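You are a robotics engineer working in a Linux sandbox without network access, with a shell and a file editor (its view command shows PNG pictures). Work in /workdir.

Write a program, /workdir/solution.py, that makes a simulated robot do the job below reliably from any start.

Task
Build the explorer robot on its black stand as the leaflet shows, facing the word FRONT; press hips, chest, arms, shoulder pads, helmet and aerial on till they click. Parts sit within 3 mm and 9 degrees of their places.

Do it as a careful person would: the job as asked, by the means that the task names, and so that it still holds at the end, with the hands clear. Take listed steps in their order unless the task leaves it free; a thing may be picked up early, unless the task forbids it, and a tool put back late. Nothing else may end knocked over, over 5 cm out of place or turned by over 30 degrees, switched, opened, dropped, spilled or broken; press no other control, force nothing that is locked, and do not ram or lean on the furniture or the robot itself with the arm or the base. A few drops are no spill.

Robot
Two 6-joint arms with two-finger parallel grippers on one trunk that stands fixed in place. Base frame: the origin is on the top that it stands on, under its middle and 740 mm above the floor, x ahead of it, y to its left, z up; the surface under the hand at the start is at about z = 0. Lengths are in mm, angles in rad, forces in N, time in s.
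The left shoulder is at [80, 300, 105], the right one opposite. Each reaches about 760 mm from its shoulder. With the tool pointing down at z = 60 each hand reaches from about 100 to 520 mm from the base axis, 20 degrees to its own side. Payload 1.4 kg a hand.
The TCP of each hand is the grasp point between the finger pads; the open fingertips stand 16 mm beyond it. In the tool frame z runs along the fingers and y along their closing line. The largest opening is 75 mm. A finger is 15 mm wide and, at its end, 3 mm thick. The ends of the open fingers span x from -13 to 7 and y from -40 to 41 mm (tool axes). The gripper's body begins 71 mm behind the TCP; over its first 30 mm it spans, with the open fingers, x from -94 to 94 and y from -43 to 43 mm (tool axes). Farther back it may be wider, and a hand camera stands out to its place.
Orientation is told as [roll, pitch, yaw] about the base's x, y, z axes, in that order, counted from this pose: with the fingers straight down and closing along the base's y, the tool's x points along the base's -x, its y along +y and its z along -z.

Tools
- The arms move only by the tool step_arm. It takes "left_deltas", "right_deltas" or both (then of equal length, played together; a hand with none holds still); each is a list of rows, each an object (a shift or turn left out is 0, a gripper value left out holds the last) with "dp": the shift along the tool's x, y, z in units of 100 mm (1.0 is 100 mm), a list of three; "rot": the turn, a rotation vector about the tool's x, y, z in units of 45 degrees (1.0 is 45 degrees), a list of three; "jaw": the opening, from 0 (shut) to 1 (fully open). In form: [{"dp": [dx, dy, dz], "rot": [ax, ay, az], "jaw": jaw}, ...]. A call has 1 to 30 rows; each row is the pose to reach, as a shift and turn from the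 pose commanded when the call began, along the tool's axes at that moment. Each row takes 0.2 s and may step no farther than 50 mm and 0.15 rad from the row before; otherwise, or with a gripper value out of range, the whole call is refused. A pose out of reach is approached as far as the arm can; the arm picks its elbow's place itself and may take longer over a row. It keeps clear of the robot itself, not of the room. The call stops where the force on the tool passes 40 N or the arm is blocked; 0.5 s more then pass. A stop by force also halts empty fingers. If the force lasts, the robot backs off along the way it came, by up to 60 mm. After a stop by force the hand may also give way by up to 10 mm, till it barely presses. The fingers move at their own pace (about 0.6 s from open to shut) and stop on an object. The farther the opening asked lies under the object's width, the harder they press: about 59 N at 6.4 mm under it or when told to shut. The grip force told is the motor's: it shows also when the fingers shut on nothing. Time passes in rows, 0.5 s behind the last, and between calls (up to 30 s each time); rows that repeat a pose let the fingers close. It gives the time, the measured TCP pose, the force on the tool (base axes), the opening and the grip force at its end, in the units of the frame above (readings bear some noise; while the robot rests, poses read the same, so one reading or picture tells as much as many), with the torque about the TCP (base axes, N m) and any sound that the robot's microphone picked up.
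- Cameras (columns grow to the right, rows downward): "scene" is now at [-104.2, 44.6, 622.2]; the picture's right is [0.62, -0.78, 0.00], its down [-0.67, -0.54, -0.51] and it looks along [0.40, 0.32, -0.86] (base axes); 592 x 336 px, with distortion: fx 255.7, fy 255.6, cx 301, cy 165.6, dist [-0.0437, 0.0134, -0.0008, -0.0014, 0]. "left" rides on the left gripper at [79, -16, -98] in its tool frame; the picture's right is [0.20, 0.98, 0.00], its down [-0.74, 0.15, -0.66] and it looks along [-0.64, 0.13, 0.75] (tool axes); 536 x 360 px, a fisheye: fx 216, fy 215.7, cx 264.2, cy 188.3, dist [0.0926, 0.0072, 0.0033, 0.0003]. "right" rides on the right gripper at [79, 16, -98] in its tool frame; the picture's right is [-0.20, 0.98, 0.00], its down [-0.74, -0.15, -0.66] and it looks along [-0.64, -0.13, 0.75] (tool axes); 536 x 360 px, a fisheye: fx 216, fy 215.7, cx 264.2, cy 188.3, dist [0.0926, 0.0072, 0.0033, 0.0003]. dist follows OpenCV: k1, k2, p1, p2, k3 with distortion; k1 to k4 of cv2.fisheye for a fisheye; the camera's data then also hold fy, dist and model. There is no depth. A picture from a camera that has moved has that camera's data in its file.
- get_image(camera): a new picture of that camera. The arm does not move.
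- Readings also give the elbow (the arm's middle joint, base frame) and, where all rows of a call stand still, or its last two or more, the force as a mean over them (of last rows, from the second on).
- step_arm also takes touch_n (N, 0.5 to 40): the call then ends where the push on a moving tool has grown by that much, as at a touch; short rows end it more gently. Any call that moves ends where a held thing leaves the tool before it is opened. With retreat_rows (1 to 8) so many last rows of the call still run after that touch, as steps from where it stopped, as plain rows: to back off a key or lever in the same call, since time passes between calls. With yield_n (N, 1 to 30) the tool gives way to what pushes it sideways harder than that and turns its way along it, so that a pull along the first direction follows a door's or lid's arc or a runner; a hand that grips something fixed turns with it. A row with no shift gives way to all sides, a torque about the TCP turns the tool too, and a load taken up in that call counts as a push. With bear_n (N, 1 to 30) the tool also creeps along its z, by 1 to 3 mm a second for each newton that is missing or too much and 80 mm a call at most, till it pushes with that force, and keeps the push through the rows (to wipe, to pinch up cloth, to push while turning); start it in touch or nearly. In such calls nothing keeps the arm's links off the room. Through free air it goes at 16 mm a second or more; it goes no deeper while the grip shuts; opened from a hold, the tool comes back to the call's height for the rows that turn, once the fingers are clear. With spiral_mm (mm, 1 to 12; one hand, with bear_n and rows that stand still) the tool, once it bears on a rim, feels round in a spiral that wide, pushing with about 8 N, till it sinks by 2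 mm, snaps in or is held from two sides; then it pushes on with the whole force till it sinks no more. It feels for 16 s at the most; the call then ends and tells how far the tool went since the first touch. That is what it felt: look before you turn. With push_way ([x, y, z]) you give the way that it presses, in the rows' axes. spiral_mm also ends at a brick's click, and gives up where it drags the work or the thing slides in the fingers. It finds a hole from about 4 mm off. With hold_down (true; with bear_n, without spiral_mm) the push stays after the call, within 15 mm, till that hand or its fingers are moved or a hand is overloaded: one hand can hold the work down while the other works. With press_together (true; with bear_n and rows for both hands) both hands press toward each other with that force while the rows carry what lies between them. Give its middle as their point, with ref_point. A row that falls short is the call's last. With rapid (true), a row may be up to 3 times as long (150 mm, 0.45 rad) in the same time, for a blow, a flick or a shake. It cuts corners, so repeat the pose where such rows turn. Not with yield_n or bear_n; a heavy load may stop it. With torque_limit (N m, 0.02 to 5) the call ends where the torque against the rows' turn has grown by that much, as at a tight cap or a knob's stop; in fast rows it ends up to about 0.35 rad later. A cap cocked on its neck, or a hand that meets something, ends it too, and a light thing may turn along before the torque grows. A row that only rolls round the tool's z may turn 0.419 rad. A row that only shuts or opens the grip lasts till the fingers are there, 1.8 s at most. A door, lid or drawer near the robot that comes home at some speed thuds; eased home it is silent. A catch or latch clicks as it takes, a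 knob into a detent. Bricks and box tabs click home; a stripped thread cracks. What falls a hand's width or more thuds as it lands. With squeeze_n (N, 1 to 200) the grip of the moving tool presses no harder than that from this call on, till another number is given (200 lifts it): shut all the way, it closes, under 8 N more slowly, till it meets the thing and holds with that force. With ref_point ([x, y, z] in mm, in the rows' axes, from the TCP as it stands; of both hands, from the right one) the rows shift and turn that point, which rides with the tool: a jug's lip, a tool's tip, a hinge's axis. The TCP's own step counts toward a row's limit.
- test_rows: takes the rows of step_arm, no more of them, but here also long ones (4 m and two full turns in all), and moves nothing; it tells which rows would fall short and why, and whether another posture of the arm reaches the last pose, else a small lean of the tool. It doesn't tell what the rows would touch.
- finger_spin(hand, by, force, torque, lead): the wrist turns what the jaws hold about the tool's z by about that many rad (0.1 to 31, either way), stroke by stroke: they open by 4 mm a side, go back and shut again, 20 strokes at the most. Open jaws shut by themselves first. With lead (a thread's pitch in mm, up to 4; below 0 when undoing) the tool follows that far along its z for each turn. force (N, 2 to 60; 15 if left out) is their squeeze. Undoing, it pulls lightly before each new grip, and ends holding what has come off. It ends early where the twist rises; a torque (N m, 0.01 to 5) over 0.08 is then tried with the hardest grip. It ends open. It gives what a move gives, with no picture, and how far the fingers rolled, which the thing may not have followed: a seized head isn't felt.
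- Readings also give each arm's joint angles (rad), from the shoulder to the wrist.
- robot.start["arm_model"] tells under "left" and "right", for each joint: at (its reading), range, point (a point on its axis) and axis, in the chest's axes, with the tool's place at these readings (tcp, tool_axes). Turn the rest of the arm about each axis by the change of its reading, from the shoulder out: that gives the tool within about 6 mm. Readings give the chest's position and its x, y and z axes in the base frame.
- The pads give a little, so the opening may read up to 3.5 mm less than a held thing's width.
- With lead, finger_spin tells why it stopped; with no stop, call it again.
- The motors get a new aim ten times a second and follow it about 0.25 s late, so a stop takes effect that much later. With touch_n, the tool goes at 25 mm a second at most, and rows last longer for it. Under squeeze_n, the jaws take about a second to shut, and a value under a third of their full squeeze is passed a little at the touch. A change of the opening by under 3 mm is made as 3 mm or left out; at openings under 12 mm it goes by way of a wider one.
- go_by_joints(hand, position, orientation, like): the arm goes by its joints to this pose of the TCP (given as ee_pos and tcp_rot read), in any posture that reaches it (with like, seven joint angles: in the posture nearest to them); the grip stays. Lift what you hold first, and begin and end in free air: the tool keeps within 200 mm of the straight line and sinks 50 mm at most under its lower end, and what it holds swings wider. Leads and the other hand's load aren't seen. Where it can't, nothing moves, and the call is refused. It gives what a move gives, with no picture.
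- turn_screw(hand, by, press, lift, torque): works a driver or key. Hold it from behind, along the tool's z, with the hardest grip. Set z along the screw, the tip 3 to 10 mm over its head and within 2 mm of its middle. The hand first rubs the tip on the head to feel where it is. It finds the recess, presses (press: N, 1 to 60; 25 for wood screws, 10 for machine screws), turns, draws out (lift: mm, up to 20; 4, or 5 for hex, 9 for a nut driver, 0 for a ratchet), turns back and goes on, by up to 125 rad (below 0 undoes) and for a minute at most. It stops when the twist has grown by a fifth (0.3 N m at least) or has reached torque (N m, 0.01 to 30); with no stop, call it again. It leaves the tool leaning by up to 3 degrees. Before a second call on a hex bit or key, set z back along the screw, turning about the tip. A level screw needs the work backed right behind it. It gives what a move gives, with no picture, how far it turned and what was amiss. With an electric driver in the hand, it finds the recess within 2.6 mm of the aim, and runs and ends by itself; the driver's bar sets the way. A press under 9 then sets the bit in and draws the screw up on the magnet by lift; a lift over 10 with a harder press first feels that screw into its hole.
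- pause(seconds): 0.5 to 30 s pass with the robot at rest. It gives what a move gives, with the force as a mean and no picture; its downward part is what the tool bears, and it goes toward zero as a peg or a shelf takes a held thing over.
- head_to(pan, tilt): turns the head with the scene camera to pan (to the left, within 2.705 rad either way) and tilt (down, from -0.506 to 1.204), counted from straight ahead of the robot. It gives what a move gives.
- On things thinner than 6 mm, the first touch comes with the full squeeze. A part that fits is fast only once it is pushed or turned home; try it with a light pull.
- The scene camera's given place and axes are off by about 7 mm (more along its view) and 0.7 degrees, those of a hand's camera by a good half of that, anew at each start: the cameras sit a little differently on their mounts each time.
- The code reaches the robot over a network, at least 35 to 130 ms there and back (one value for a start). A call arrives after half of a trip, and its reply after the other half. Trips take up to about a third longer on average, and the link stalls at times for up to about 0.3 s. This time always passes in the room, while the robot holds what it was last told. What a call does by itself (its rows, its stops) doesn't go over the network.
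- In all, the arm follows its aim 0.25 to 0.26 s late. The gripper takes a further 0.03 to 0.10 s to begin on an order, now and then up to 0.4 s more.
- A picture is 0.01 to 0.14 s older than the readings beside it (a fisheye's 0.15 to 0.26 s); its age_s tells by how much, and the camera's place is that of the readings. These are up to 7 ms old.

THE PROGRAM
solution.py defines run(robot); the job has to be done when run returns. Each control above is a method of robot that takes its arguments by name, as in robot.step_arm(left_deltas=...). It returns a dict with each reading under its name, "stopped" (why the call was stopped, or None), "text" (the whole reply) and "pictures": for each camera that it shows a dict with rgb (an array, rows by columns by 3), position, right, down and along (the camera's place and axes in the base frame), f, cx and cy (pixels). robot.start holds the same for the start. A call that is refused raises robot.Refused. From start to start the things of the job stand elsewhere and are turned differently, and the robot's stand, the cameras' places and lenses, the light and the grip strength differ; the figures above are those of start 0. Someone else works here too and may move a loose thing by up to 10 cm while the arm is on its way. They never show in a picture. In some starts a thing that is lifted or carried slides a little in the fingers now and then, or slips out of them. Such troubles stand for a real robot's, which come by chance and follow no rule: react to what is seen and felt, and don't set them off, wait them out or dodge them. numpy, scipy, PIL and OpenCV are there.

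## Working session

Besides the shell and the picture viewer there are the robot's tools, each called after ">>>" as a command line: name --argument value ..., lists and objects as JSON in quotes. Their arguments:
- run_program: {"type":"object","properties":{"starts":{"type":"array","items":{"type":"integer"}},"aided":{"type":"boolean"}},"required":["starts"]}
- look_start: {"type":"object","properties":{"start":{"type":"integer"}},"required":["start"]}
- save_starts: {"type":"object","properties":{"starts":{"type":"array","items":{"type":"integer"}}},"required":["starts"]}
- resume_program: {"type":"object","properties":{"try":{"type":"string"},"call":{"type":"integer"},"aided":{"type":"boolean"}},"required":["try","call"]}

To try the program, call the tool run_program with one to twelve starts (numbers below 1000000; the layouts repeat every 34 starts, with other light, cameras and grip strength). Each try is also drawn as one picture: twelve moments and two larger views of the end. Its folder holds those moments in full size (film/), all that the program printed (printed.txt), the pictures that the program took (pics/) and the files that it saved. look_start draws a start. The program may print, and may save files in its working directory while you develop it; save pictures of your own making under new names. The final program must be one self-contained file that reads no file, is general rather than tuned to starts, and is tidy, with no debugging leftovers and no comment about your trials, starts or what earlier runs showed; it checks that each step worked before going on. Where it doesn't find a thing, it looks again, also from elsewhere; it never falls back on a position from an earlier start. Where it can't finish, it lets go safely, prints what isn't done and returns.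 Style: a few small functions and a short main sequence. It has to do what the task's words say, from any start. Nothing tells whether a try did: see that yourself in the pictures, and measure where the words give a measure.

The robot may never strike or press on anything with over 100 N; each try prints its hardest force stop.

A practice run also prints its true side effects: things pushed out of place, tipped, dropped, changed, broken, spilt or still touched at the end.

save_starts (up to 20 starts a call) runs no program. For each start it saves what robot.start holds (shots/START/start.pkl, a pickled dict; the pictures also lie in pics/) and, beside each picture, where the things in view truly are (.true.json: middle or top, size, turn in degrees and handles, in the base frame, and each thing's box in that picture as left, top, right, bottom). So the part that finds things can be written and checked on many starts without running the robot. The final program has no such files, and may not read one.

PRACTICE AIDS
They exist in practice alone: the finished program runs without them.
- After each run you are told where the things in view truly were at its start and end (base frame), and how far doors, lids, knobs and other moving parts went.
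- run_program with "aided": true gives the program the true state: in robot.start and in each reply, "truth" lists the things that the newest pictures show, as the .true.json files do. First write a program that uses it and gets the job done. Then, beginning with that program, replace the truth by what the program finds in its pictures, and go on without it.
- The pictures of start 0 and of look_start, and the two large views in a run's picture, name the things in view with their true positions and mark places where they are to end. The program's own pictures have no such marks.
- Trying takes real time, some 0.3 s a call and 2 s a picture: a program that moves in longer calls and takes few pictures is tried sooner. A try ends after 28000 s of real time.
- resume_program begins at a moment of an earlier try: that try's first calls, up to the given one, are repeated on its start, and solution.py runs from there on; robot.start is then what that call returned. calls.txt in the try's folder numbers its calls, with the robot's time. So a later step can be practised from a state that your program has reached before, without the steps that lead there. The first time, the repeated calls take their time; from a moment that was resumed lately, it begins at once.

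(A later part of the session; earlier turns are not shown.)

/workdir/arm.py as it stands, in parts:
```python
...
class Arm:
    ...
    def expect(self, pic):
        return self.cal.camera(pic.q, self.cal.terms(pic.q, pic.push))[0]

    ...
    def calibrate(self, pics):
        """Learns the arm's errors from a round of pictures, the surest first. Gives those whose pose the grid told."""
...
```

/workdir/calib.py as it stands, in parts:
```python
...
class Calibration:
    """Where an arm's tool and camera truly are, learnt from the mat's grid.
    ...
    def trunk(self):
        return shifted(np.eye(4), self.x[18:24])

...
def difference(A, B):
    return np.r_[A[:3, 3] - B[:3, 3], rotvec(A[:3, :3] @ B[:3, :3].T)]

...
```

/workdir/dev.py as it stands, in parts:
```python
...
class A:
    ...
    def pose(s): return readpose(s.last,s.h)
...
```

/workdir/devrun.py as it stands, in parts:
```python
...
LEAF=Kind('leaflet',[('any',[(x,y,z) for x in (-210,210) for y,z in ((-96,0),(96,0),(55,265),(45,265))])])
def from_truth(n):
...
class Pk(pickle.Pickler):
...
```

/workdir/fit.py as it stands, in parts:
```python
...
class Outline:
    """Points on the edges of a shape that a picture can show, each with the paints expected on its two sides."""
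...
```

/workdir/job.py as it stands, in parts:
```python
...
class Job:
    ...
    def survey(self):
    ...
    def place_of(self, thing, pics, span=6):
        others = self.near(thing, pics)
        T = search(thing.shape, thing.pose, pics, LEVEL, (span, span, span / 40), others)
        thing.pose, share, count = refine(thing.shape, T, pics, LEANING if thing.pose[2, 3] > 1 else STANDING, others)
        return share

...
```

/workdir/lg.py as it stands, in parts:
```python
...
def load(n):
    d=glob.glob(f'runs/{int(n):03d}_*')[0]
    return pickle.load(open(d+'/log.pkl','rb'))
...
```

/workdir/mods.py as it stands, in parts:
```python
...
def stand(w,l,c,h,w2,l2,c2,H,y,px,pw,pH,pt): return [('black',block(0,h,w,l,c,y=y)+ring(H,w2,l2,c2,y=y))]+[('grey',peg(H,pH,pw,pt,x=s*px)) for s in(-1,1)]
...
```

```bash
cd /workdir && cat job.py devrun.py
```

```text
from plan import *

from collections import namedtuple
Plan = namedtuple('Plan', 'cost first last width opening before height')
LEANING = np.diag([1e-2, 1e-2, 3, 300, 300, 3.0])

class Trouble(Exception):
    """A step went wrong in a way that calls for a fresh look."""

def note(*words):
    print(*[np.round(w, 2) if isinstance(w, (float, np.ndarray)) else w for w in words])

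def about_base(azimuth, radius, z, pitch, twist=0, roll=0):
    return pose(tool(azimuth, pitch, roll) @ rz(np.radians(twist)), rz(np.radians(azimuth)) @ [radius, 0, 0] + [60, 300, z])

SURVEY = [(8, 290, 185, 14, 0, 0), (-12, 250, 185, 12, 10, 0), (-38, 240, 185, 12, -10, 8), (-62, 300, 170, 10, 15, -8), (-72, 190, 140, 0, 0, 0),
          (-45, 140, 130, 0, -20, 0), (-5, 150, 135, 0, -30, 10), (28, 250, 180, 12, -25, 0), (34, 400, 180, 20, -30, -10), (22, 480, 195, 34, 0, 0),
          (6, 440, 200, 30, 15, 8), (-20, 360, 205, 22, 45, 0)]

class Job:
    def __init__(self, robot):
        self.arm = Arm(robot)
        self.things, self.built, self.held, self.in_hand = [], [], None, None

    def obstacles(self, *but):
        return [(t.shape, t.pose) for t in self.things if t not in but and t is not self.held] + [(BODY, self.arm.cal.trunk())]

    def near(self, thing, pics):
        """What may hide the thing in these pictures."""
        middle = apply(thing.pose, thing.shape.middle)
        way = np.vstack([np.linspace(pic.pose[:3, 3], middle, 12) for pic in pics])
        return [(t.shape, t.pose) for t in self.things if t is not thing and t is not self.held
                and np.linalg.norm(way - apply(t.pose, t.shape.middle), axis=1).min() < t.shape.radius + thing.shape.radius]

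    def look(self):
        pic = self.arm.look()
        if self.held:
            pic.load = self.held.shape, pic.tool @ self.in_hand
        return pic

    def survey(self):
        arm = self.arm
        arm.follow([raised(arm.q, height) for height in (140, 160, 180)], rest=0)
        pics = []
        for k, place in enumerate(SURVEY):
            arm.follow([ik(about_base(*place))], (50, 25, 8, 35, 75)[k % 5])
            pics.append(arm.snap())
        return pics

    def travel(self, T, opening=None):
        arm = self.arm
        arm.fix = np.eye(4)
        goal = arm.joints(T)
        load = self.held and (self.held.shape, self.in_hand)
        way = None if goal is None else route(arm, goal, max(arm.width, opening or 0), self.obstacles(), load)
        if way is None:
            raise Trouble("no free way")
        path = []
        for a, b in zip([arm.q] + way, way):
            n = int(np.abs(b - a) @ [500, 500, 400, 250, 200, 120] / 45) + 1
            path += [a + (b - a) * k / n for k in range(1, n + 1)]
        if not arm.follow(path, opening):
            raise Trouble("the arm was stopped on its way")

    def seat(self, step):
        kind, support, seat, entry, click = STEPS[step]
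        return self.support(step).pose @ pose(p=seat)

    def support(self, step):
        return self.stand if STEPS[step][1] is None else self.built[STEPS[step][1]]

    def access(self, thing, T, width, pose_then=None):
        """How the open hand gets at a thing with the tool at T: cost, opening and the pose that it comes from."""
        others = self.obstacles(thing)
        q = self.arm.joints(T)
        for extra, need, cost in ((26, 5, 0), (16, 3, 1), (10, 1.5, 4)):
            opening = min(width + extra, OPEN)
            if clearance(self.arm, q, opening, others, floor=3.5, far=need + .1) > need:
                before = way_out(self.arm, T, opening, others + [(thing.shape, thing.pose if pose_then is None else pose_then)], 1.4)
                if before is not None:
                    return cost + max(0, 55 - (T @ LENS)[2, 3]) / 10, opening, before

    def release(self, step, G, width):
        """How far above its seat a part held thus has to be let go: cost and height."""
        kind, support, _, entry, click = STEPS[step]
        seat, others = self.seat(step), self.obstacles()
        free = lambda h: clearance(self.arm, self.arm.joints(lifted(seat, h) @ G), width + 8, others, far=6)
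        if not all(comfort(self.arm, lifted(seat, h) @ G) for h in (0, entry + 22)) or free(entry) < 2:
            return None
        for height in range(0, 1 if click else min(53, int(entry) - 6), 4):
            gap = free(height)
            if gap > (4 if height > 8 else 1.5) and way_out(self.arm, lifted(seat, height) @ G, width + 8, others, 1.4) is not None:
                return height / 15 + (6 - gap), height

    def choose(self, thing, start, end, finish, limit=np.inf):
        """The best grasp that takes a thing from start and brings it to end, as far as finish(G, width) agrees."""
        kind = thing.kind
        spins = [pose(rz(a)) for a in np.arange(24) * np.pi / 12] if kind.round else [np.eye(4)]
        options = []
        for g in grasps(kind):
            ends = [sorted([(c[1], k) for k, S in enumerate(spins) for c in [comfort(self.arm, T @ S @ g.G)] if c]) for T in (start, end)]
            options += [(g.drawback + a + b, g, i, j) for a, i in ends[0][:12] for b, j in ends[1][:12]]
        ending = lru_cache(None)(lambda g, j: g.fits and finish(spins[j] @ g.G, g.width))
        beginning = lru_cache(None)(lambda g, i: self.access(thing, start @ spins[i] @ g.G, g.width, start))
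        best = None
        for cost, g, i, j in sorted(options, key=lambda o: o[0]):
            if cost > limit - .5:
                break
            if ending(g, j) and beginning(g, i) and cost + ending(g, j)[0] + beginning(g, i)[0] < limit:
                limit = cost + ending(g, j)[0] + beginning(g, i)[0]
                best = Plan(limit, spins[i] @ g.G, spins[j] @ g.G, g.width, *beginning(g, i)[1:], ending(g, j)[1])
        return best

    def plan_mount(self, thing, step, start=None, limit=np.inf):
        return self.choose(thing, thing.pose if start is None else start, lifted(self.seat(step), STEPS[step][3]),
                           lambda G, width: self.release(step, G, width), limit)

    def plan_move(self, thing, goal, limit=np.inf):
        return self.choose(thing, thing.pose, goal, lambda G, width: self.access(thing, goal @ G, width, goal), limit)

    def spots(self, thing):
        """Free places in front of the arm, the roomiest and handiest first."""
        trunk = self.arm.cal.trunk()
        found = []
        for radius in range(170, 460, 35):
            for azimuth in range(-45, 36, 8):
                p = np.r_[apply(trunk, about_base(azimuth, radius, 0, 0)[:3, 3])[:2], MAT_TOP]
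                column = p + [[0, 0, z] for z in (5, 30, 60, 120, 160)]
                room = min(shape.gap(T, column).min() for shape, T in self.obstacles(thing)) - np.linalg.norm(thing.shape.high[:2])
                if room > 18:
                    found.append((min(room, 60) / 15 - abs(radius - 270) / 60 - abs(azimuth) / 20, tuple(p)))
        return [np.array(p) for _, p in sorted(found, reverse=True)]

    def resting_place(self, thing, step):
        """A pose on the table that the thing can be brought to, and from which it is easy to mount."""
        options = []
        for p in self.spots(thing)[:9:2]:
            for spin in (0, -30, 30, -60, 60):
                goal = pose(self.stand.pose[:3, :3] @ rz(np.radians(spin)), p)
                second = self.plan_mount(thing, step, goal, 14) if len(self.built) == step else Plan(abs(spin) / 10, *[None] * 6)
                first = second and self.plan_move(thing, goal, 30)
                if first:
                    options.append((first.cost + 2 * second.cost, len(options), goal))
                if len(options) > 2:
                    return min(options)[2]
        return min(options)[2] if options else None

    def place_of(self, thing, pics, span=6):
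        others = self.near(thing, pics)
        T = search(thing.shape, thing.pose, pics, LEVEL, (span, span, span / 40), others)
        thing.pose, share, count = refine(thing.shape, T, pics, LEANING if thing.pose[2, 3] > 1 else STANDING, others)
        return share

    def pick(self, thing, planner):
        arm = self.arm
        for attempt in range(3):
            plan = planner()
            if plan is None:
                raise Trouble("no grasp")
            self.travel(plan.before, plan.opening)
            was = thing.pose
            share = self.place_of(thing, [self.look()], 10)
            change = difference(thing.pose, was)
            note("  seen", thing.kind.name, "cost", plan.cost, "lean", np.degrees(np.arctan2(-plan.before[2, 0], -plan.before[2, 2])), "share", share, change[[0, 1, 5]])
            if np.abs(change / [6, 6, 6, 1, 1, .15]).max() < 1:
                break
        arm.slide(thing.pose @ plan.first)
        off = (inv(thing.pose @ plan.first) @ arm.tool())[:3, 3]
        arm.send([arm.slack()] * 2, plan.width - 7)
        pic = self.look()
        was, y = thing.pose, unit(pic.tool[:3, 1] * [1, 1, 0])
        info, ahead = LEANING.copy() if was[2, 3] > 1 else STANDING.copy(), np.cross(y, Z)
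        info[:3, :3] += 8 * np.outer(ahead, ahead)
        thing.pose = moved(was, np.r_[y * ((pic.tool[:3, 3] - (was @ plan.first)[:3, 3]) @ y), 0, 0, 0], was[:3, 3])
        thing.pose, share, _ = refine(thing.shape, thing.pose, [pic], info, self.near(thing, [pic]))
        note("  closing moved it ahead", (thing.pose - was)[:3, 3] @ ahead, pic.info and pic.info[0])
        self.held, self.in_hand = thing, inv(pic.tool) @ thing.pose @ plan.first @ inv(plan.last)
        note("  gripped", off, arm.width - plan.width, arm.reply["left_gripper_force"], "share", share, "in hand", difference(self.in_hand, inv(plan.last)) * [1, 1, 1, 57, 57, 57])
        arm.slide(lifted(arm.tool(), 45 if thing.pose[2, 3] > 1 else 25))
        return plan

    def fit_held(self, pic):
        """Measures anew where the held part lies in the hand."""
        T = pic.tool @ self.in_hand
        ray = unit(apply(T, self.held.shape.middle) - pic.pose[:3, 3])
        y = pic.tool[:3, 1]
        info = np.zeros((6, 6))
        info[:3, :3] = np.eye(3) * 1 + np.outer(ray, ray) * 100
        info[3:, 3:] = np.eye(3) * 1e5
        others = self.near(self.held, [pic])
        U, share, _ = refine(self.held.shape, T, [pic], info, others)
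        change = difference(inv(pic.tool) @ U, self.in_hand)
        self.in_hand = inv(pic.tool) @ U
        pic.blockers = pic.blockers + [(self.held.shape, U)]
        return share, change

    def let_go(self, T, opening):
        arm, thing = self.arm, self.held
        arm.send([arm.aim] * 2, opening)
        thing.pose, self.held = T, None
        for need in (1.4, 0, -2):
            out = way_out(arm, arm.tool(), opening, self.obstacles(*[thing] * (need < 1)), need)
            if out is not None:
                return arm.slide(out)
        arm.slide(arm.tool() @ pose(p=(0, 0, -40)))

    def move(self, thing, goal):
        arm = self.arm
        plan = self.pick(thing, lambda: self.plan_move(thing, goal))
        self.travel(lifted(goal, 18) @ inv(self.in_hand))
        note("  over spot", *self.fit_held(self.look()))
        arm.slide(lifted(goal, -1.5) @ inv(self.in_hand), 4)
        self.let_go(goal, plan.height)
        note("  put down", self.place_of(thing, [self.look()]), difference(thing.pose, goal)[[0, 1, 5]])

    def level(self, step):
        """Where the held part's mouth is, from its place on the figure."""
        mouth = self.held.kind.mouth
        return apply(inv(self.seat(step)) @ self.arm.tool() @ self.in_hand, mouth) - mouth

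    def sight(self, step):
        """Measures the held part and the part that takes it in one picture."""
        support, pic = self.support(step), self.look()
        share, change = self.fit_held(pic)
        was = support.pose
        support.pose, share2, _ = refine(support.shape, was, [pic], np.diag([3, 3, 1e4, 1e7, 1e7, 1e3]), self.near(support, [pic]))
        note("  sight: held", share, change[:3], "support", share2, difference(support.pose, was)[[0, 1, 5]] * [1, 1, 57], "at", self.level(step) - [0, 0, STEPS[step][3]])

    def engage(self, step, error):
        """Lines the held part up over its place and lowers it till it has found its way."""
        arm, (kind, _, _, entry, _), support = self.arm, STEPS[step], self.support(step)
        tool_at = lambda height: pose(p=(entry + height) * Z - .5 * arm.outward()) @ self.seat(step) @ pose(p=kind.shy + error) @ inv(self.in_hand)
        point = lambda: apply(self.in_hand, kind.mouth)
        self.sight(step)
        q = arm.joints(tool_at(-1))
        q[1] -= 11 / np.linalg.norm(arm.point_jacobian(point())[:, 1])
        above = arm.tool(q)
        if distance(kind.shape, above @ self.in_hand, support.shape, support.pose, 2) < .8:
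            above = tool_at(10)
        arm.slide(above, 5)
        h0 = self.level(step)[2] - entry
        arm.nudge(above, point(), .8)
        h1 = self.level(step)[2] - entry
        if self.level(step)[2] > entry + 6:
            arm.sink(self.level(step)[2] - entry - 4, point())
        for attempt in range(3):
            self.sight(step)
            miss = arm.miss(tool_at(-1), point())[1]
            note("    miss", miss, arm.rounds, h0, h1)
            if np.abs(miss[1:]).max() < .55:
                break
            arm.nudge(tool_at(-1), point())
        arm.sink(self.level(step)[2] - entry + 3, point(), 4)
        note("  engaged", self.level(step) - [0, 0, entry], np.array(arm.reply["left_wrist_force"]))
        if self.level(step)[2] > entry - 4 or arm.reply["left_wrist_force"][2] > 3:
            base, out = arm.slack(), arm.outward()
            for sideways in (-out, np.cross(Z, out), out, -np.cross(Z, out), 0 * out):
                arm.push(base, point(), 2 * sideways - 5 * Z)
                if self.level(step)[2] < entry - 7:
                    break
            arm.send([arm.slack()] * 2)
            note("  coaxed", sideways, self.level(step) - [0, 0, entry], np.array(arm.reply["left_wrist_force"]))
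        return self.level(step)[2] < entry - 4

    def mount(self, step, plan):
        arm, thing = self.arm, self.held
        kind, _, _, entry, click = STEPS[step]
        self.travel(lifted(self.seat(step), entry + 20) @ inv(self.in_hand))
        for error in np.array([(0, 0, 0), (0, 0, 0), (1.2, -1.2, 0), (-1.2, 1.2, 0), (1.2, 1.2, 0), (-1.2, -1.2, 0)]):
            if self.engage(step, error):
                break
            arm.slide(lifted(arm.tool(), 18), 5)
        else:
            raise Trouble("it does not engage")
        arm.heard = []
        for height in np.linspace(entry - 7, plan.height, int((entry - plan.height) / 40) + 2)[1:]:
            arm.slide(pose(p=height * Z - .8 * arm.outward()) @ self.seat(step) @ inv(self.in_hand), 6)
            note("  down", self.level(step), np.array(arm.reply["left_wrist_force"]))
        if click:
            self.press(step)
        self.built.append(thing)
        self.let_go(self.seat(step), plan.width + 8)
        pic = self.look()
        U, share, _ = refine(thing.shape, search(thing.shape, thing.pose, [pic], np.eye(6)[[2]], [12], self.near(thing, [pic]), steps=12), [pic], np.diag([3, 3, .1, 1e4, 1e4, 30]), self.near(thing, [pic]))
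        note("  mounted", share, difference(U, thing.pose) * [1, 1, 1, 57, 57, 57])
        thing.pose = thing.pose @ pose(rz(difference(U, thing.pose)[5]))

    def press(self, step):
        arm = self.arm
        base, point = arm.aim.copy(), apply(self.in_hand, STEPS[step][0].mouth)
        for force in (12, 19, 26, 32, 38, 44):
            if any(arm.heard):
                break
            arm.push(base, point, -force * Z)
        note("  press", force, self.level(step), np.array(arm.reply["left_wrist_force"]), arm.heard)
        arm.send([base] * 2)

    def build(self, step):
        kind = STEPS[step][0]
        thing = [t for t in self.things if t.kind is kind and t not in self.built][0]
        if self.plan_mount(thing, step, limit=12) is None:
            goal = self.resting_place(thing, step)
            if goal is not None:
                self.move(thing, goal)
        self.mount(step, self.pick(thing, lambda: self.plan_mount(thing, step)))
import sys, os, json, pickle, time, traceback
sys.path.insert(0,'/workdir')
from job import *
np.set_printoptions(precision=2,suppress=True,linewidth=200)
KINDS={'purple boot':BOOT,'white shin':SHIN,'grey thigh':THIGH,'black waist':WAIST,'blue air tank':TANK,'grey backpack':BACKPACK,'flag':FLAG,'yellow lantern':LANTERN,
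 'white hip block':HIPS,'purple chest':CHEST,'orange shoulder pad':PAD,'white helmet':HELMET,'orange aerial':AERIAL,'figure stand':STAND}
LEAF=Kind('leaflet',[('any',[(x,y,z) for x in (-210,210) for y,z in ((-96,0),(96,0),(55,265),(45,265))])])
def from_truth(n):
    out=[]
    for t in json.load(open(f'/workdir/runs/007_start{n}/truth.json')):
        k=KINDS.get(t['name'])
        if t['name']=='white arm': k=LEFT_ARM if t['centre'][0]<330 else RIGHT_ARM
        yaw=t['yaw']
        if k is None and t['name']!='leaflet': continue
        if t['name']=='leaflet': k=LEAF; yaw=t['yaw']
        R=rz(np.radians(yaw)); T=pose(R,np.array(t['centre'])-R@k.shape.middle); T[2,3]=t['foot_top_z'][0]+.3
        out.append(Thing(k,T))
        if k is LANTERN: out.append(Thing(RACK,pose(R,[*(np.array(t['centre'])+R@[0,32,0])[:2],0])))
    return out
class Logger:
    def __init__(s,robot): s.r=robot; s.start=robot.start; s.log=[]
    def __getattr__(s,name):
        f=getattr(s.r,name)
        def g(**kw):
            r=f(**kw); s.log.append((name,kw,{k:v for k,v in r.items() if k!='pictures'})); return r
        return g
ALL={k.name:k for k in list(globals().values()) if isinstance(k,Kind)}
class Pk(pickle.Pickler):
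    def persistent_id(s,o):
        if isinstance(o,Kind): return ('k',o.name)
        if isinstance(o,Shape):
            for k in ALL.values():
                if k.shape is o: return ('s',k.name)
        if isinstance(o,Logger): return ('r',0)
class Un(pickle.Unpickler):
    def persistent_load(s,i): return s.robot if i[0]=='r' else ALL[i[1]] if i[0]=='k' else ALL[i[1]].shape
SHOTS=[]; CUR={}
_look=Arm.look
def logged(self):
    job=CUR['job']; p=_look(self); c=copy.copy(p); c.rgb=p.rgb.astype(np.uint8); c.paints=None
    SHOTS.append((c,[(t.kind.name,t.pose.copy()) for t in job.things],job.held and job.held.kind.name,job.in_hand,len(job.arm.robot.log))); return p
Arm.look=logged
def save_state(job,step):
    Pk(open(f'state{step}.pkl','wb')).dump(job); print('%d %s (call %d)'%(step,STEPS[step][0].name,len(job.arm.robot.log)+CUR.get('base',0)))
def resume(robot,run,step,base):
    import glob
    u=Un(open(glob.glob(f'/workdir/runs/{run:03d}_*')[0]+f'/state{step}.pkl','rb')); u.robot=Logger(robot); job=CUR['job']=u.load(); CUR['base']=base; return job
def setup(robot):
    n=int(os.getcwd().split('start')[-1])
    job=CUR['job']=Job(Logger(robot))
    pics=job.arm.calibrate(job.survey())
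    job.things=from_truth(n)
    job.stand=next(t for t in job.things if t.kind is STAND)
    was=job.stand.pose; B=job.arm.cal.trunk(); B=pose(rz(np.arctan2(B[1,0],B[0,0])),[*B[:2,3],0]); job.stand.pose=B@was
    for span in (24,6): sh=job.place_of(job.stand,pics,span)
    B=job.stand.pose@inv(was); job.gauge=B
    note('stand',sh,B[:2,3],np.arctan2(B[1,0],B[0,0]),job.arm.cal.x[18:24],len(pics))
    for t in job.things:
        if t is not job.stand: t.pose=B@t.pose
    return job
def finish(job):
    pickle.dump((SHOTS,job.arm.robot.log),open('log.pkl','wb'))
```

>>> run_program --starts '[0,1,2,3,4,5,6,7]' --aided true

```text
start 0: the program ran to its end; ended at 26 s after 26 calls; force stops 0; side effects: none; picture: runs/019_start0/film.png
truly, at the start (base frame, mm): purple boot middle [432.0, 398.0, 8.0], turned -150.0 degrees; white shin middle [371.0, 360.0, 22.0], turned -132.0 degrees; grey thigh middle [486.0, 357.0, 18.0], turned 178.0 degrees; purple boot middle [256.0, 282.0, 8.0], turned -158.0 degrees; white shin middle [322.0, 179.0, 22.0], turned -136.0 degrees; grey thigh middle [411.0, 103.0, 18.0], turned -113.0 degrees; black waist middle [532.0, 445.0, 8.0], turned -150.0 degrees; blue air tank middle [335.0, 97.0, 23.0], turned -137.0 degrees; blue air tank middle [266.0, 46.0, 23.0], turned -163.0 degrees; grey backpack middle [200.0, 112.0, 11.0], turned -136.0 degrees; flag middle [236.0, -78.0, 47.0], turned -135.0 degrees; yellow lantern middle [202.0, -21.0, 33.0], turned -135.0 degrees; white hip block middle [426.0, 515.0, 25.0], turned -114.0 degrees; purple chest middle [637.0, 381.0, 29.0], turned -147.0 degrees; white arm middle [512.0, 569.0, 38.0], turned -129.0 degrees; white arm middle [96.0, 132.0, 38.0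], turned -163.0 degrees
truly, at the end (base frame, mm): purple boot middle [432.0, 398.0, 8.0], turned -150.0 degrees; white shin middle [371.0, 360.0, 22.0], turned -132.0 degrees; grey thigh middle [486.0, 357.0, 18.0], turned 178.0 degrees; purple boot middle [256.0, 282.0, 8.0], turned -158.0 degrees; white shin middle [322.0, 179.0, 22.0], turned -136.0 degrees; grey thigh middle [411.0, 103.0, 18.0], turned -113.0 degrees; black waist middle [532.0, 445.0, 8.0], turned -150.0 degrees; blue air tank middle [335.0, 97.0, 23.0], turned -137.0 degrees; blue air tank middle [266.0, 46.0, 23.0], turned -163.0 degrees; grey backpack middle [200.0, 112.0, 11.0], turned -136.0 degrees; flag middle [236.0, -78.0, 47.0], turned -135.0 degrees; yellow lantern middle [202.0, -21.0, 33.0], turned -135.0 degrees; purple chest middle [637.0, 381.0, 29.0], turned -147.0 degrees; white arm middle [96.0, 132.0, 38.0], turned -163.0 degrees; orange shoulder pad middle [173.0, 228.0, 8.0], turned -147.0 degrees; orange shoulder pad middle [234.0, 172.0, 8.0], turned -117.0 degrees

start 1: the program ran to its end; ended at 28 s after 26 calls; force stops 0; side effects: none; picture: runs/019_start1/film.png
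truly, at the start (base frame, mm): purple boot middle [493.0, 374.0, 8.0], turned -153.0 degrees; white shin middle [378.0, 373.0, 22.0], turned -157.0 degrees; grey thigh middle [528.0, 310.0, 18.0], turned -156.0 degrees; purple boot middle [264.0, 307.0, 8.0], turned -110.0 degrees; white shin middle [314.0, 140.0, 22.0], turned -130.0 degrees; grey thigh middle [403.0, 85.0, 18.0], turned -124.0 degrees; black waist middle [561.0, 255.0, 8.0], turned -133.0 degrees; blue air tank middle [312.0, 203.0, 23.0], turned -142.0 degrees; blue air tank middle [247.0, 69.0, 23.0], turned -156.0 degrees; grey backpack middle [228.0, 126.0, 11.0], turned -124.0 degrees; flag middle [236.0, -78.0, 47.0], turned -135.0 degrees; yellow lantern middle [202.0, -21.0, 33.0], turned -135.0 degrees; white hip block middle [491.0, 487.0, 25.0], turned -133.0 degrees; purple chest middle [632.0, 365.0, 29.0], turned -156.0 degrees; white arm middle [590.0, 538.0, 38.0], turned -126.0 degrees; white arm middle [178.0, 243.0, 38.0], turned -131.0 degrees
truly, at the end (base frame, mm): purple boot middle [493.0, 374.0, 8.0], turned -153.0 degrees; white shin middle [378.0, 373.0, 22.0], turned -157.0 degrees; grey thigh middle [528.0, 310.0, 18.0], turned -156.0 degrees; purple boot middle [264.0, 307.0, 8.0], turned -110.0 degrees; white shin middle [314.0, 140.0, 22.0], turned -130.0 degrees; grey thigh middle [403.0, 85.0, 18.0], turned -124.0 degrees; black waist middle [561.0, 255.0, 8.0], turned -133.0 degrees; blue air tank middle [312.0, 203.0, 23.0], turned -142.0 degrees; blue air tank middle [247.0, 69.0, 23.0], turned -156.0 degrees; grey backpack middle [228.0, 126.0, 11.0], turned -124.0 degrees; flag middle [236.0, -78.0, 47.0], turned -135.0 degrees; yellow lantern middle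 [202.0, -21.0, 33.0], turned -135.0 degrees; white hip block middle [491.0, 487.0, 25.0], turned -133.0 degrees; purple chest middle [632.0, 365.0, 29.0], turned -156.0 degrees; white arm middle [590.0, 538.0, 38.0], turned -126.0 degrees; white arm middle [178.0, 243.0, 38.0], turned -131.0 degrees

start 2: the program ran to its end; ended at 28 s after 26 calls; force stops 0; side effects: none; picture: runs/019_start2/film.png
truly, at the start (base frame, mm): purple boot middle [365.0, 445.0, 8.0], turned -113.0 degrees; white shin middle [377.0, 349.0, 22.0], turned -105.0 degrees; grey thigh middle [526.0, 301.0, 18.0], turned -154.0 degrees; purple boot middle [234.0, 302.0, 8.0], turned -146.0 degrees; white shin middle [325.0, 159.0, 22.0], turned -158.0 degrees; grey thigh middle [357.0, 84.0, 18.0], turned -154.0 degrees; black waist middle [533.0, 381.0, 8.0], turned -163.0 degrees; blue air tank middle [308.0, 47.0, 23.0], turned -150.0 degrees; blue air tank middle [296.0, 5.0, 23.0], turned -98.0 degrees; grey backpack middle [246.0, 71.0, 11.0], turned -136.0 degrees; flag middle [236.0, -78.0, 47.0], turned -135.0 degrees; yellow lantern middle [202.0, -21.0, 33.0], turned -135.0 degrees; white hip block middle [504.0, 495.0, 25.0], turned -108.0 degrees; purple chest middle [643.0, 371.0, 29.0], turned -141.0 degrees; white arm middle [549.0, 584.0, 38.0], turned -129.0 degrees; white arm middle [148.0, 234.0, 38.0], turned -119.0 degrees
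truly, at the end (base frame, mm): purple boot middle [365.0, 445.0, 8.0], turned -113.0 degrees; white shin middle [377.0, 349.0, 22.0], turned -105.0 degrees; grey thigh middle [526.0, 301.0, 18.0], turned -154.0 degrees; purple boot middle [234.0, 302.0, 8.0], turned -146.0 degrees; white shin middle [325.0, 159.0, 22.0], turned -158.0 degrees; grey thigh middle [357.0, 84.0, 18.0], turned -154.0 degrees; black waist middle [533.0, 381.0, 8.0], turned -163.0 degrees; blue air tank middle [308.0, 47.0, 23.0], turned -150.0 degrees; blue air tank middle [296.0, 5.0, 23.0], turned -98.0 degrees; grey backpack middle [246.0, 71.0, 11.0], turned -136.0 degrees; flag middle [236.0, -78.0, 47.0], turned -135.0 degrees; yellow lantern middle [202.0, -21.0, 33.0], turned -135.0 degrees; white hip block middle [504.0, 495.0, 25.0], turned -108.0 degrees; purple chest middle [643.0, 371.0, 29.0], turned -141.0 degrees; white arm middle [549.0, 584.0, 38.0], turned -129.0 degrees; white arm middle [148.0, 234.0, 38.0], turned -119.0 degrees

start 3: the program ran to its end; ended at 27 s after 26 calls; force stops 0; side effects: none; picture: runs/019_start3/film.png
truly, at the start (base frame, mm): purple boot middle [315.0, 414.0, 8.0], turned -123.0 degrees; white shin middle [501.0, 350.0, 22.0], turned -133.0 degrees; grey thigh middle [584.0, 315.0, 18.0], turned -144.0 degrees; purple boot middle [328.0, 298.0, 8.0], turned -127.0 degrees; white shin middle [313.0, 153.0, 22.0], turned -172.0 degrees; grey thigh middle [436.0, 143.0, 18.0], turned -149.0 degrees; black waist middle [416.0, 439.0, 8.0], turned -177.0 degrees; blue air tank middle [392.0, 72.0, 23.0], turned -145.0 degrees; blue air tank middle [330.0, -13.0, 23.0], turned -157.0 degrees; grey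 backpack middle [269.0, 72.0, 11.0], turned -126.0 degrees; flag middle [236.0, -78.0, 47.0], turned -135.0 degrees; yellow lantern middle [202.0, -21.0, 33.0], turned -135.0 degrees; white hip block middle [571.0, 490.0, 25.0], turned -127.0 degrees; purple chest middle [646.0, 375.0, 29.0], turned -131.0 degrees; white arm middle [482.0, 573.0, 38.0], turned -111.0 degrees; white arm middle [77.0, 161.0, 38.0], turned -126.0 degrees
truly, at the end (base frame, mm): purple boot middle [315.0, 414.0, 8.0], turned -123.0 degrees; white shin middle [501.0, 350.0, 22.0], turned -133.0 degrees; grey thigh middle [584.0, 315.0, 18.0], turned -144.0 degrees; purple boot middle [328.0, 298.0, 8.0], turned -127.0 degrees; white shin middle [313.0, 153.0, 22.0], turned -172.0 degrees; grey thigh middle [436.0, 143.0, 18.0], turned -149.0 degrees; black waist middle [416.0, 439.0, 8.0], turned -177.0 degrees; blue air tank middle [392.0, 72.0, 23.0], turned -145.0 degrees; blue air tank middle [330.0, -13.0, 23.0], turned -157.0 degrees; grey backpack middle [269.0, 72.0, 11.0], turned -126.0 degrees; flag middle [236.0, -78.0, 47.0], turned -135.0 degrees; yellow lantern middle [202.0, -21.0, 33.0], turned -135.0 degrees; white hip block middle [571.0, 490.0, 25.0], turned -127.0 degrees; purple chest middle [646.0, 375.0, 29.0], turned -131.0 degrees; white arm middle [77.0, 161.0, 38.0], turned -126.0 degrees; orange shoulder pad middle [226.0, 195.0, 8.0], turned -125.0 degrees

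start 4: the program ran to its end; ended at 27 s after 26 calls; force stops 0; side effects: none; picture: runs/019_start4/film.png
truly, at the start (base frame, mm): purple boot middle [521.0, 331.0, 8.0], turned -143.0 degrees; white shin middle [388.0, 373.0, 22.0], turned -130.0 degrees; grey thigh middle [575.0, 347.0, 18.0], turned -153.0 degrees; purple boot middle [320.0, 350.0, 8.0], turned -124.0 degrees; white shin middle [329.0, 146.0, 22.0], turned -157.0 degrees; grey thigh middle [386.0, 111.0, 18.0], turned -131.0 degrees; black waist middle [553.0, 451.0, 8.0], turned -152.0 degrees; blue air tank middle [357.0, 183.0, 23.0], turned -121.0 degrees; blue air tank middle [287.0, 79.0, 23.0], turned -117.0 degrees; grey backpack middle [231.0, 96.0, 11.0], turned -136.0 degrees; flag middle [236.0, -78.0, 47.0], turned -135.0 degrees; yellow lantern middle [202.0, -21.0, 33.0], turned -135.0 degrees; white hip block middle [497.0, 503.0, 25.0], turned -110.0 degrees; purple chest middle [697.0, 285.0, 29.0], turned -139.0 degrees; white arm middle [641.0, 477.0, 38.0], turned -131.0 degrees; white arm middle [121.0, 82.0, 38.0], turned -120.0 degrees
truly, at the end (base frame, mm): purple boot middle [521.0, 331.0, 8.0], turned -143.0 degrees; white shin middle [388.0, 373.0, 22.0], turned -130.0 degrees; grey thigh middle [575.0, 347.0, 18.0], turned -153.0 degrees; purple boot middle [320.0, 350.0, 8.0], turned -124.0 degrees; white shin middle [329.0, 146.0, 22.0], turned -157.0 degrees; grey thigh middle [386.0, 111.0, 18.0], turned -131.0 degrees; black waist middle [553.0, 451.0, 8.0], turned -152.0 degrees; blue air tank middle [357.0, 183.0, 23.0], turned -121.0 degrees; blue air tank middle [287.0, 79.0, 23.0], turned -117.0 degrees; grey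 backpack middle [231.0, 96.0, 11.0], turned -136.0 degrees; flag middle [236.0, -78.0, 47.0], turned -135.0 degrees; yellow lantern middle [202.0, -21.0, 33.0], turned -135.0 degrees; white hip block middle [497.0, 503.0, 25.0], turned -110.0 degrees; purple chest middle [697.0, 285.0, 29.0], turned -139.0 degrees; white arm middle [641.0, 477.0, 38.0], turned -131.0 degrees; white arm middle [121.0, 82.0, 38.0], turned -120.0 degrees

start 5: the program ran to its end; ended at 27 s after 26 calls; force stops 0; side effects: none; picture: runs/019_start5/film.png
truly, at the start (base frame, mm): purple boot middle [471.0, 430.0, 8.0], turned -176.0 degrees; white shin middle [384.0, 393.0, 22.0], turned -97.0 degrees; grey thigh middle [507.0, 349.0, 18.0], turned -123.0 degrees; purple boot middle [277.0, 309.0, 8.0], turned -113.0 degrees; white shin middle [324.0, 172.0, 22.0], turned -126.0 degrees; grey thigh middle [336.0, 111.0, 18.0], turned -137.0 degrees; black waist middle [553.0, 474.0, 8.0], turned -139.0 degrees; blue air tank middle [283.0, 131.0, 23.0], turned -105.0 degrees; blue air tank middle [298.0, 76.0, 23.0], turned -162.0 degrees; grey backpack middle [229.0, 95.0, 11.0], turned -101.0 degrees; flag middle [236.0, -78.0, 47.0], turned -135.0 degrees; yellow lantern middle [202.0, -21.0, 33.0], turned -135.0 degrees; white hip block middle [485.0, 531.0, 25.0], turned -100.0 degrees; purple chest middle [644.0, 394.0, 29.0], turned -130.0 degrees; white arm middle [617.0, 527.0, 38.0], turned -115.0 degrees; white arm middle [138.0, 35.0, 38.0], turned -149.0 degrees
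truly, at the end (base frame, mm): purple boot middle [471.0, 430.0, 8.0], turned -176.0 degrees; white shin middle [384.0, 393.0, 22.0], turned -97.0 degrees; grey thigh middle [507.0, 349.0, 18.0], turned -123.0 degrees; purple boot middle [277.0, 309.0, 8.0], turned -113.0 degrees; white shin middle [324.0, 172.0, 22.0], turned -126.0 degrees; grey thigh middle [336.0, 111.0, 18.0], turned -137.0 degrees; black waist middle [553.0, 474.0, 8.0], turned -139.0 degrees; blue air tank middle [283.0, 131.0, 23.0], turned -105.0 degrees; blue air tank middle [298.0, 76.0, 23.0], turned -162.0 degrees; grey backpack middle [229.0, 95.0, 11.0], turned -101.0 degrees; flag middle [236.0, -78.0, 47.0], turned -135.0 degrees; yellow lantern middle [202.0, -21.0, 33.0], turned -135.0 degrees; white hip block middle [485.0, 531.0, 25.0], turned -100.0 degrees; purple chest middle [644.0, 394.0, 29.0], turned -130.0 degrees; white arm middle [617.0, 527.0, 38.0], turned -115.0 degrees; white arm middle [138.0, 35.0, 38.0], turned -149.0 degrees

start 6: the program ran to its end; ended at 28 s after 26 calls; force stops 0; side effects: none; picture: runs/019_start6/film.png
truly, at the start (base frame, mm): purple boot middle [481.0, 378.0, 8.0], turned -120.0 degrees; white shin middle [395.0, 375.0, 22.0], turned -140.0 degrees; grey thigh middle [599.0, 342.0, 18.0], turned -165.0 degrees; purple boot middle [262.0, 228.0, 8.0], turned -158.0 degrees; white shin middle [344.0, 144.0, 22.0], turned -134.0 degrees; grey thigh middle [421.0, 113.0, 18.0], turned -139.0 degrees; black waist middle [542.0, 409.0, 8.0], turned -150.0 degrees; blue air tank middle [342.0, 68.0, 23.0], turned -165.0 degrees; blue air tank middle [365.0, 37.0, 23.0], turned -168.0 degrees; grey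 backpack middle [240.0, 90.0, 11.0], turned -151.0 degrees; flag middle [236.0, -78.0, 47.0], turned -135.0 degrees; yellow lantern middle [202.0, -21.0, 33.0], turned -135.0 degrees; white hip block middle [494.0, 491.0, 25.0], turned -145.0 degrees; purple chest middle [694.0, 317.0, 29.0], turned -132.0 degrees; white arm middle [524.0, 595.0, 38.0], turned -126.0 degrees; white arm middle [163.0, 232.0, 38.0], turned -132.0 degrees
truly, at the end (base frame, mm): purple boot middle [481.0, 378.0, 8.0], turned -120.0 degrees; white shin middle [395.0, 375.0, 22.0], turned -140.0 degrees; grey thigh middle [599.0, 342.0, 18.0], turned -165.0 degrees; purple boot middle [262.0, 228.0, 8.0], turned -158.0 degrees; white shin middle [344.0, 144.0, 22.0], turned -134.0 degrees; grey thigh middle [421.0, 113.0, 18.0], turned -139.0 degrees; black waist middle [542.0, 409.0, 8.0], turned -150.0 degrees; blue air tank middle [342.0, 68.0, 23.0], turned -165.0 degrees; blue air tank middle [365.0, 37.0, 23.0], turned -168.0 degrees; grey backpack middle [240.0, 90.0, 11.0], turned -151.0 degrees; flag middle [236.0, -78.0, 47.0], turned -135.0 degrees; yellow lantern middle [202.0, -21.0, 33.0], turned -135.0 degrees; white hip block middle [494.0, 491.0, 25.0], turned -145.0 degrees; purple chest middle [694.0, 317.0, 29.0], turned -132.0 degrees; white arm middle [524.0, 595.0, 38.0], turned -126.0 degrees; white arm middle [163.0, 232.0, 38.0], turned -132.0 degrees

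start 7: the program ran to its end; ended at 28 s after 26 calls; force stops 0; side effects: none; picture: runs/019_start7/film.png
truly, at the start (base frame, mm): purple boot middle [471.0, 452.0, 8.0], turned -105.0 degrees; white shin middle [383.0, 373.0, 22.0], turned -144.0 degrees; grey thigh middle [580.0, 282.0, 18.0], turned -145.0 degrees; purple boot middle [263.0, 329.0, 8.0], turned -122.0 degrees; white shin middle [348.0, 307.0, 22.0], turned -152.0 degrees; grey thigh middle [378.0, 67.0, 18.0], turned -136.0 degrees; black waist middle [529.0, 302.0, 8.0], turned -140.0 degrees; blue air tank middle [228.0, 108.0, 23.0], turned -162.0 degrees; blue air tank middle [271.0, 27.0, 23.0], turned -109.0 degrees; grey backpack middle [334.0, 153.0, 11.0], turned -129.0 degrees; flag middle [236.0, -78.0, 47.0], turned -135.0 degrees; yellow lantern middle [202.0, -21.0, 33.0], turned -135.0 degrees; white hip block middle [554.0, 487.0, 25.0], turned -156.0 degrees; purple chest middle [639.0, 363.0, 29.0], turned -137.0 degrees; white arm middle [488.0, 551.0, 38.0], turned -169.0 degrees; white arm middle [155.0, 90.0, 38.0], turned -156.0 degrees
truly, at the end (base frame, mm): purple boot middle [471.0, 452.0, 8.0], turned -105.0 degrees; white shin middle [383.0, 373.0, 22.0], turned -144.0 degrees; grey thigh middle [580.0, 282.0, 18.0], turned -145.0 degrees; purple boot middle [263.0, 329.0, 8.0], turned -122.0 degrees; white shin middle [348.0, 307.0, 22.0], turned -152.0 degrees; grey thigh middle [378.0, 67.0, 18.0], turned -136.0 degrees; black waist middle [529.0, 302.0, 8.0], turned -140.0 degrees; blue air tank middle [228.0, 108.0, 23.0], turned -162.0 degrees; blue air tank middle [271.0, 27.0, 23.0], turned -109.0 degrees; grey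 backpack middle [334.0, 153.0, 11.0], turned -129.0 degrees; flag middle [236.0, -78.0, 47.0], turned -135.0 degrees; yellow lantern middle [202.0, -21.0, 33.0], turned -135.0 degrees; white hip block middle [554.0, 487.0, 25.0], turned -156.0 degrees; purple chest middle [639.0, 363.0, 29.0], turned -137.0 degrees; white arm middle [488.0, 551.0, 38.0], turned -169.0 degrees; white arm middle [155.0, 90.0, 38.0], turned -156.0 degrees
```

```bash
cd /workdir && cat > off.py <<'EOF'
"""offline helpers: load a survey, calibrate, align truth"""
from devrun import *
import glob
def load_survey(n):
    f=sorted(glob.glob(f'/workdir/runs/*_start{n}/survey.pkl'))[-1]
    pics,mount0=pickle.load(open(f,'rb'))
    for p in pics: p.rgb=p.rgb.astype(np.float32)
    arm=Arm.__new__(Arm); arm.fix=np.eye(4); arm.mat=None; arm.cal=Calibration('left',mount0); arm.side=np.zeros(6); arm.q=pics[-1].q; arm.width=75
    return arm,pics
EOF
cat > t20.py <<'EOF'
from off import *
for n in map(int,sys.argv[1:]):
    arm,pics=load_survey(n); t=time.time()
    done=arm.calibrate(pics)
    res=np.array([difference(p.pose,arm.expect(p)) for p in done])
    print(n,len(done),[pics.index(p) for p in done],'t %.1f'%(time.time()-t),'rms',np.sqrt((res**2).mean(0))*[1,1,1,1e3,1e3,1e3],'trunk',arm.cal.x[18:24]*[1,1,1,57,57,57],'mount',arm.cal.x[24:27])
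    job=Job.__new__(Job); job.arm=arm; job.held=None; job.built=[]
    job.things=from_truth(n); job.stand=next(t for t in job.things if t.kind is STAND)
    was=job.stand.pose; B=arm.cal.trunk(); B=pose(rz(np.arctan2(B[1,0],B[0,0])),[*B[:2,3],0]); job.stand.pose=B@was
    for span in (24,6): sh=job.place_of(job.stand,done,span)
    B=job.stand.pose@inv(was)
    for t in job.things:
        if t is not job.stand: t.pose=B@t.pose
    out=[]
    for t in job.things:
        if t.kind in (LEAF,): continue
        w=t.pose; sh=job.place_of(t,done,8); out.append((t.kind.name[:4],round(sh,2),*np.round(difference(t.pose,w)[:2],0)))
    print('   ',' '.join('%s %.2f %d,%d;'%o for o in out))
    for p in pics: p.rgb=p.rgb.astype(np.uint8)
    Pk(open(f'sv{n}.pkl','wb')).dump((arm,pics,[pics.index(p) for p in done],job.things))
EOF
python t20.py 0 1 2 3 4 5 6 7
```

```text
0 12 [11, 2, 5, 1, 6, 0, 4, 7, 10, 9, 3, 8] t 2.7 rms [0.32 0.64 0.89 1.88 2.75 2.41] trunk [ 0.02 15.45 -1.76 -0.01 -1.13 -2.67] mount [ 0.94  0.95 -0.72]
    boot 0.47 1,0; shin 0.49 1,0; thig 0.44 1,-1; boot 0.59 0,0; shin 0.50 0,0; thig 0.44 1,-1; wais 0.49 1,0; tank 0.55 1,0; tank 0.47 0,0; back 0.57 0,0; flag 0.49 2,0; lant 0.53 0,0; rack 0.49 0,-1; hips 0.47 1,0; ches 0.43 1,-1; righ 0.38 1,-1; left 0.34 0,1; shou 0.50 0,0; helm 0.37 2,-1; aeri 0.46 2,-2; stan 0.38 0,0; shou 0.50 0,0;
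1 12 [2, 5, 1, 10, 0, 9, 4, 3, 11, 6, 7, 8] t 2.1 rms [0.24 1.   0.83 1.89 2.25 2.04] trunk [-4.97  0.26 -0.46 -0.23 -1.23  0.17] mount [-1.99 -1.57  2.4 ]
    boot 0.35 1,0; shin 0.36 0,0; thig 0.34 1,-1; boot 0.40 0,0; shin 0.42 0,0; thig 0.38 0,-1; wais 0.30 1,-1; tank 0.39 1,0; tank 0.40 -1,-1; back 0.45 0,-1; flag 0.39 2,-1; lant 0.37 0,0; rack 0.35 0,-1; hips 0.32 0,-1; ches 0.33 1,-1; righ 0.28 0,-1; left 0.28 0,0; shou 0.39 0,-1; shou 0.38 0,0; helm 0.27 1,-1; aeri 0.30 3,0; stan 0.29 0,0;
2 12 [1, 5, 2, 10, 0, 9, 4, 11, 6, 3, 7, 8] t 2.6 rms [0.38 0.49 1.04 1.36 2.95 2.3 ] trunk [ 2.83  4.87 -0.17  0.03 -0.89 -1.41] mount [ 9.03  0.64 -5.04]
    boot 0.41 0,0; shin 0.49 0,0; thig 0.44 1,0; boot 0.53 1,0; shin 0.52 0,0; thig 0.50 1,-1; wais 0.47 1,-1; tank 0.48 1,-1; tank 0.50 1,-1; back 0.51 0,-1; flag 0.50 3,-1; lant 0.51 1,-1; rack 0.48 1,-1; hips 0.42 0,0; ches 0.42 1,0; righ 0.38 0,0; left 0.33 0,0; shou 0.51 1,0; aeri 0.39 1,0; helm 0.41 1,1; stan 0.36 0,0; shou 0.34 1,-1;
3 12 [1, 5, 2, 10, 0, 9, 4, 11, 6, 3, 7, 8] t 2.8 rms [0.44 0.63 1.15 1.94 3.58 2.67] trunk [  7.63 -12.59  -0.13  -0.16  -1.26   1.53] mount [ 1.48 -1.64 -1.33]
    boot 0.36 1,0; shin 0.38 0,0; thig 0.36 1,-1; boot 0.44 1,0; shin 0.44 0,0; thig 0.36 1,0; wais 0.32 0,0; tank 0.43 0,-1; tank 0.37 -1,-1; back 0.37 0,0; flag 0.42 2,-1; lant 0.40 -1,0; rack 0.36 0,-1; hips 0.36 1,0; ches 0.32 1,-1; righ 0.32 1,-1; left 0.24 0,0; shou 0.41 0,0; helm 0.30 2,-1; aeri 0.27 0,-1; stan 0.28 0,0; shou 0.38 0,0;
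4 12 [1, 5, 2, 10, 0, 9, 4, 3, 11, 6, 7, 8] t 2.8 rms [0.46 0.75 0.95 2.13 3.02 1.95] trunk [  1.99 -17.91   0.47  -0.16  -0.51   1.19] mount [-2.67  7.78  0.98]
    boot 0.35 1,0; shin 0.34 0,0; thig 0.33 1,-1; boot 0.38 0,0; shin 0.40 1,0; thig 0.37 1,-1; wais 0.34 0,0; tank 0.34 1,0; tank 0.39 1,-1; back 0.37 1,-1; flag 0.39 3,-2; lant 0.40 1,0; rack 0.36 1,-2; hips 0.34 0,0; ches 0.31 0,0; righ 0.31 1,0; left 0.29 1,1; shou 0.38 1,0; shou 0.39 1,-1; helm 0.29 1,0; aeri 0.26 1,1; stan 0.28 0,0;
5 12 [1, 10, 5, 2, 0, 9, 4, 6, 7, 11, 3, 8] t 2.2 rms [0.61 1.43 1.25 4.14 4.3  3.42] trunk [-35.42  16.13   0.09  -0.09   0.02  -2.71] mount [-5.21  4.57 -0.68]
    boot 0.46 1,-1; shin 0.50 1,0; thig 0.46 1,0; boot 0.48 1,0; shin 0.46 0,0; thig 0.49 0,0; wais 0.43 1,0; tank 0.48 0,0; tank 0.43 0,0; back 0.53 0,1; flag 0.46 1,0; lant 0.36 0,1; rack 0.42 0,0; hips 0.45 2,0; ches 0.37 2,-1; righ 0.35 2,-1; left 0.31 0,1; helm 0.39 3,-1; aeri 0.27 3,-1; stan 0.35 0,0; shou 0.49 0,0;
6 12 [11, 2, 5, 1, 6, 4, 0, 7, 10, 9, 3, 8] t 2.4 rms [0.34 0.58 0.83 1.95 2.33 1.6 ] trunk [ 3.75  5.42 -1.98  0.22 -0.85 -0.65] mount [-5.85  1.77 -0.17]
    boot 0.39 0,-1; shin 0.42 0,0; thig 0.41 1,-1; boot 0.50 1,0; shin 0.46 0,0; thig 0.47 0,-1; wais 0.42 1,-1; tank 0.44 0,-1; tank 0.40 0,0; back 0.54 0,0; flag 0.45 2,0; lant 0.46 0,0; rack 0.44 0,-1; hips 0.40 1,-1; ches 0.39 1,-1; righ 0.36 0,0; left 0.30 0,1; shou 0.46 0,0; helm 0.35 2,-1; aeri 0.36 1,-1; stan 0.35 0,0; shou 0.34 0,0;
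7 12 [1, 5, 2, 10, 0, 9, 4, 6, 3, 11, 7, 8] t 1.8 rms [0.39 0.72 1.05 2.34 3.2  2.65] trunk [-4.2  12.32 -0.12 -0.16 -0.93 -2.1 ] mount [ 4.36 -5.42 -9.49]
    boot 0.43 1,0; shin 0.40 0,0; thig 0.42 0,-1; boot 0.48 0,0; shin 0.47 0,0; thig 0.43 0,-1; wais 0.40 0,-1; tank 0.45 0,-1; tank 0.43 0,-1; back 0.53 0,0; flag 0.47 2,0; lant 0.48 0,1; rack 0.45 0,0; hips 0.39 1,0; ches 0.39 1,-1; righ 0.36 0,0; left 0.28 1,0; shou 0.37 0,-1; helm 0.35 2,-1; stan 0.34 0,0; aeri 0.35 2,-1; shou 0.55 0,0;
```

```bash
cd /workdir && cat >> off.py <<'EOF'
def load_sv(n):
    u=Un(open(f'/workdir/sv{n}.pkl','rb')); arm,pics,done,things=u.load()
    for p in pics: p.rgb=p.rgb.astype(np.float32)
    return arm,pics,done,things
def draw(pic,items,scale=1,base=None):
    im=np.clip(pic.rgb if base is None else base,0,255).astype(np.uint8); im=cv2.resize(im,None,fx=scale,fy=scale,interpolation=cv2.INTER_CUBIC)
    for sh,T,*c in items:
        q=copy.copy(pic); q.blockers=(); q.own=None
        for u,v in Outline(sh,T,q,spacing=2.5/scale).uv:
            im[int((v+.5)*scale),int((u+.5)*scale)]=c[0] if c else (255,0,0)
    return im
def sheet(ims,cols,name='v/a.png'):
    ims=list(ims)
    while len(ims)%cols: ims.append(np.zeros_like(ims[0]))
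    cv2.imwrite(name,np.vstack([np.hstack(ims[i:i+cols]) for i in range(0,len(ims),cols)])[...,::-1])
EOF
cat > t21.py <<'EOF'
from off import *
arm,pics,done,things=load_sv(int(sys.argv[1]))
sheet([draw(p,[(t.shape,t.pose) for t in things if t.kind is LEAF])[::-1,::-1] for p in pics],3)
EOF
python t21.py 0
```

```text
(no output)
```

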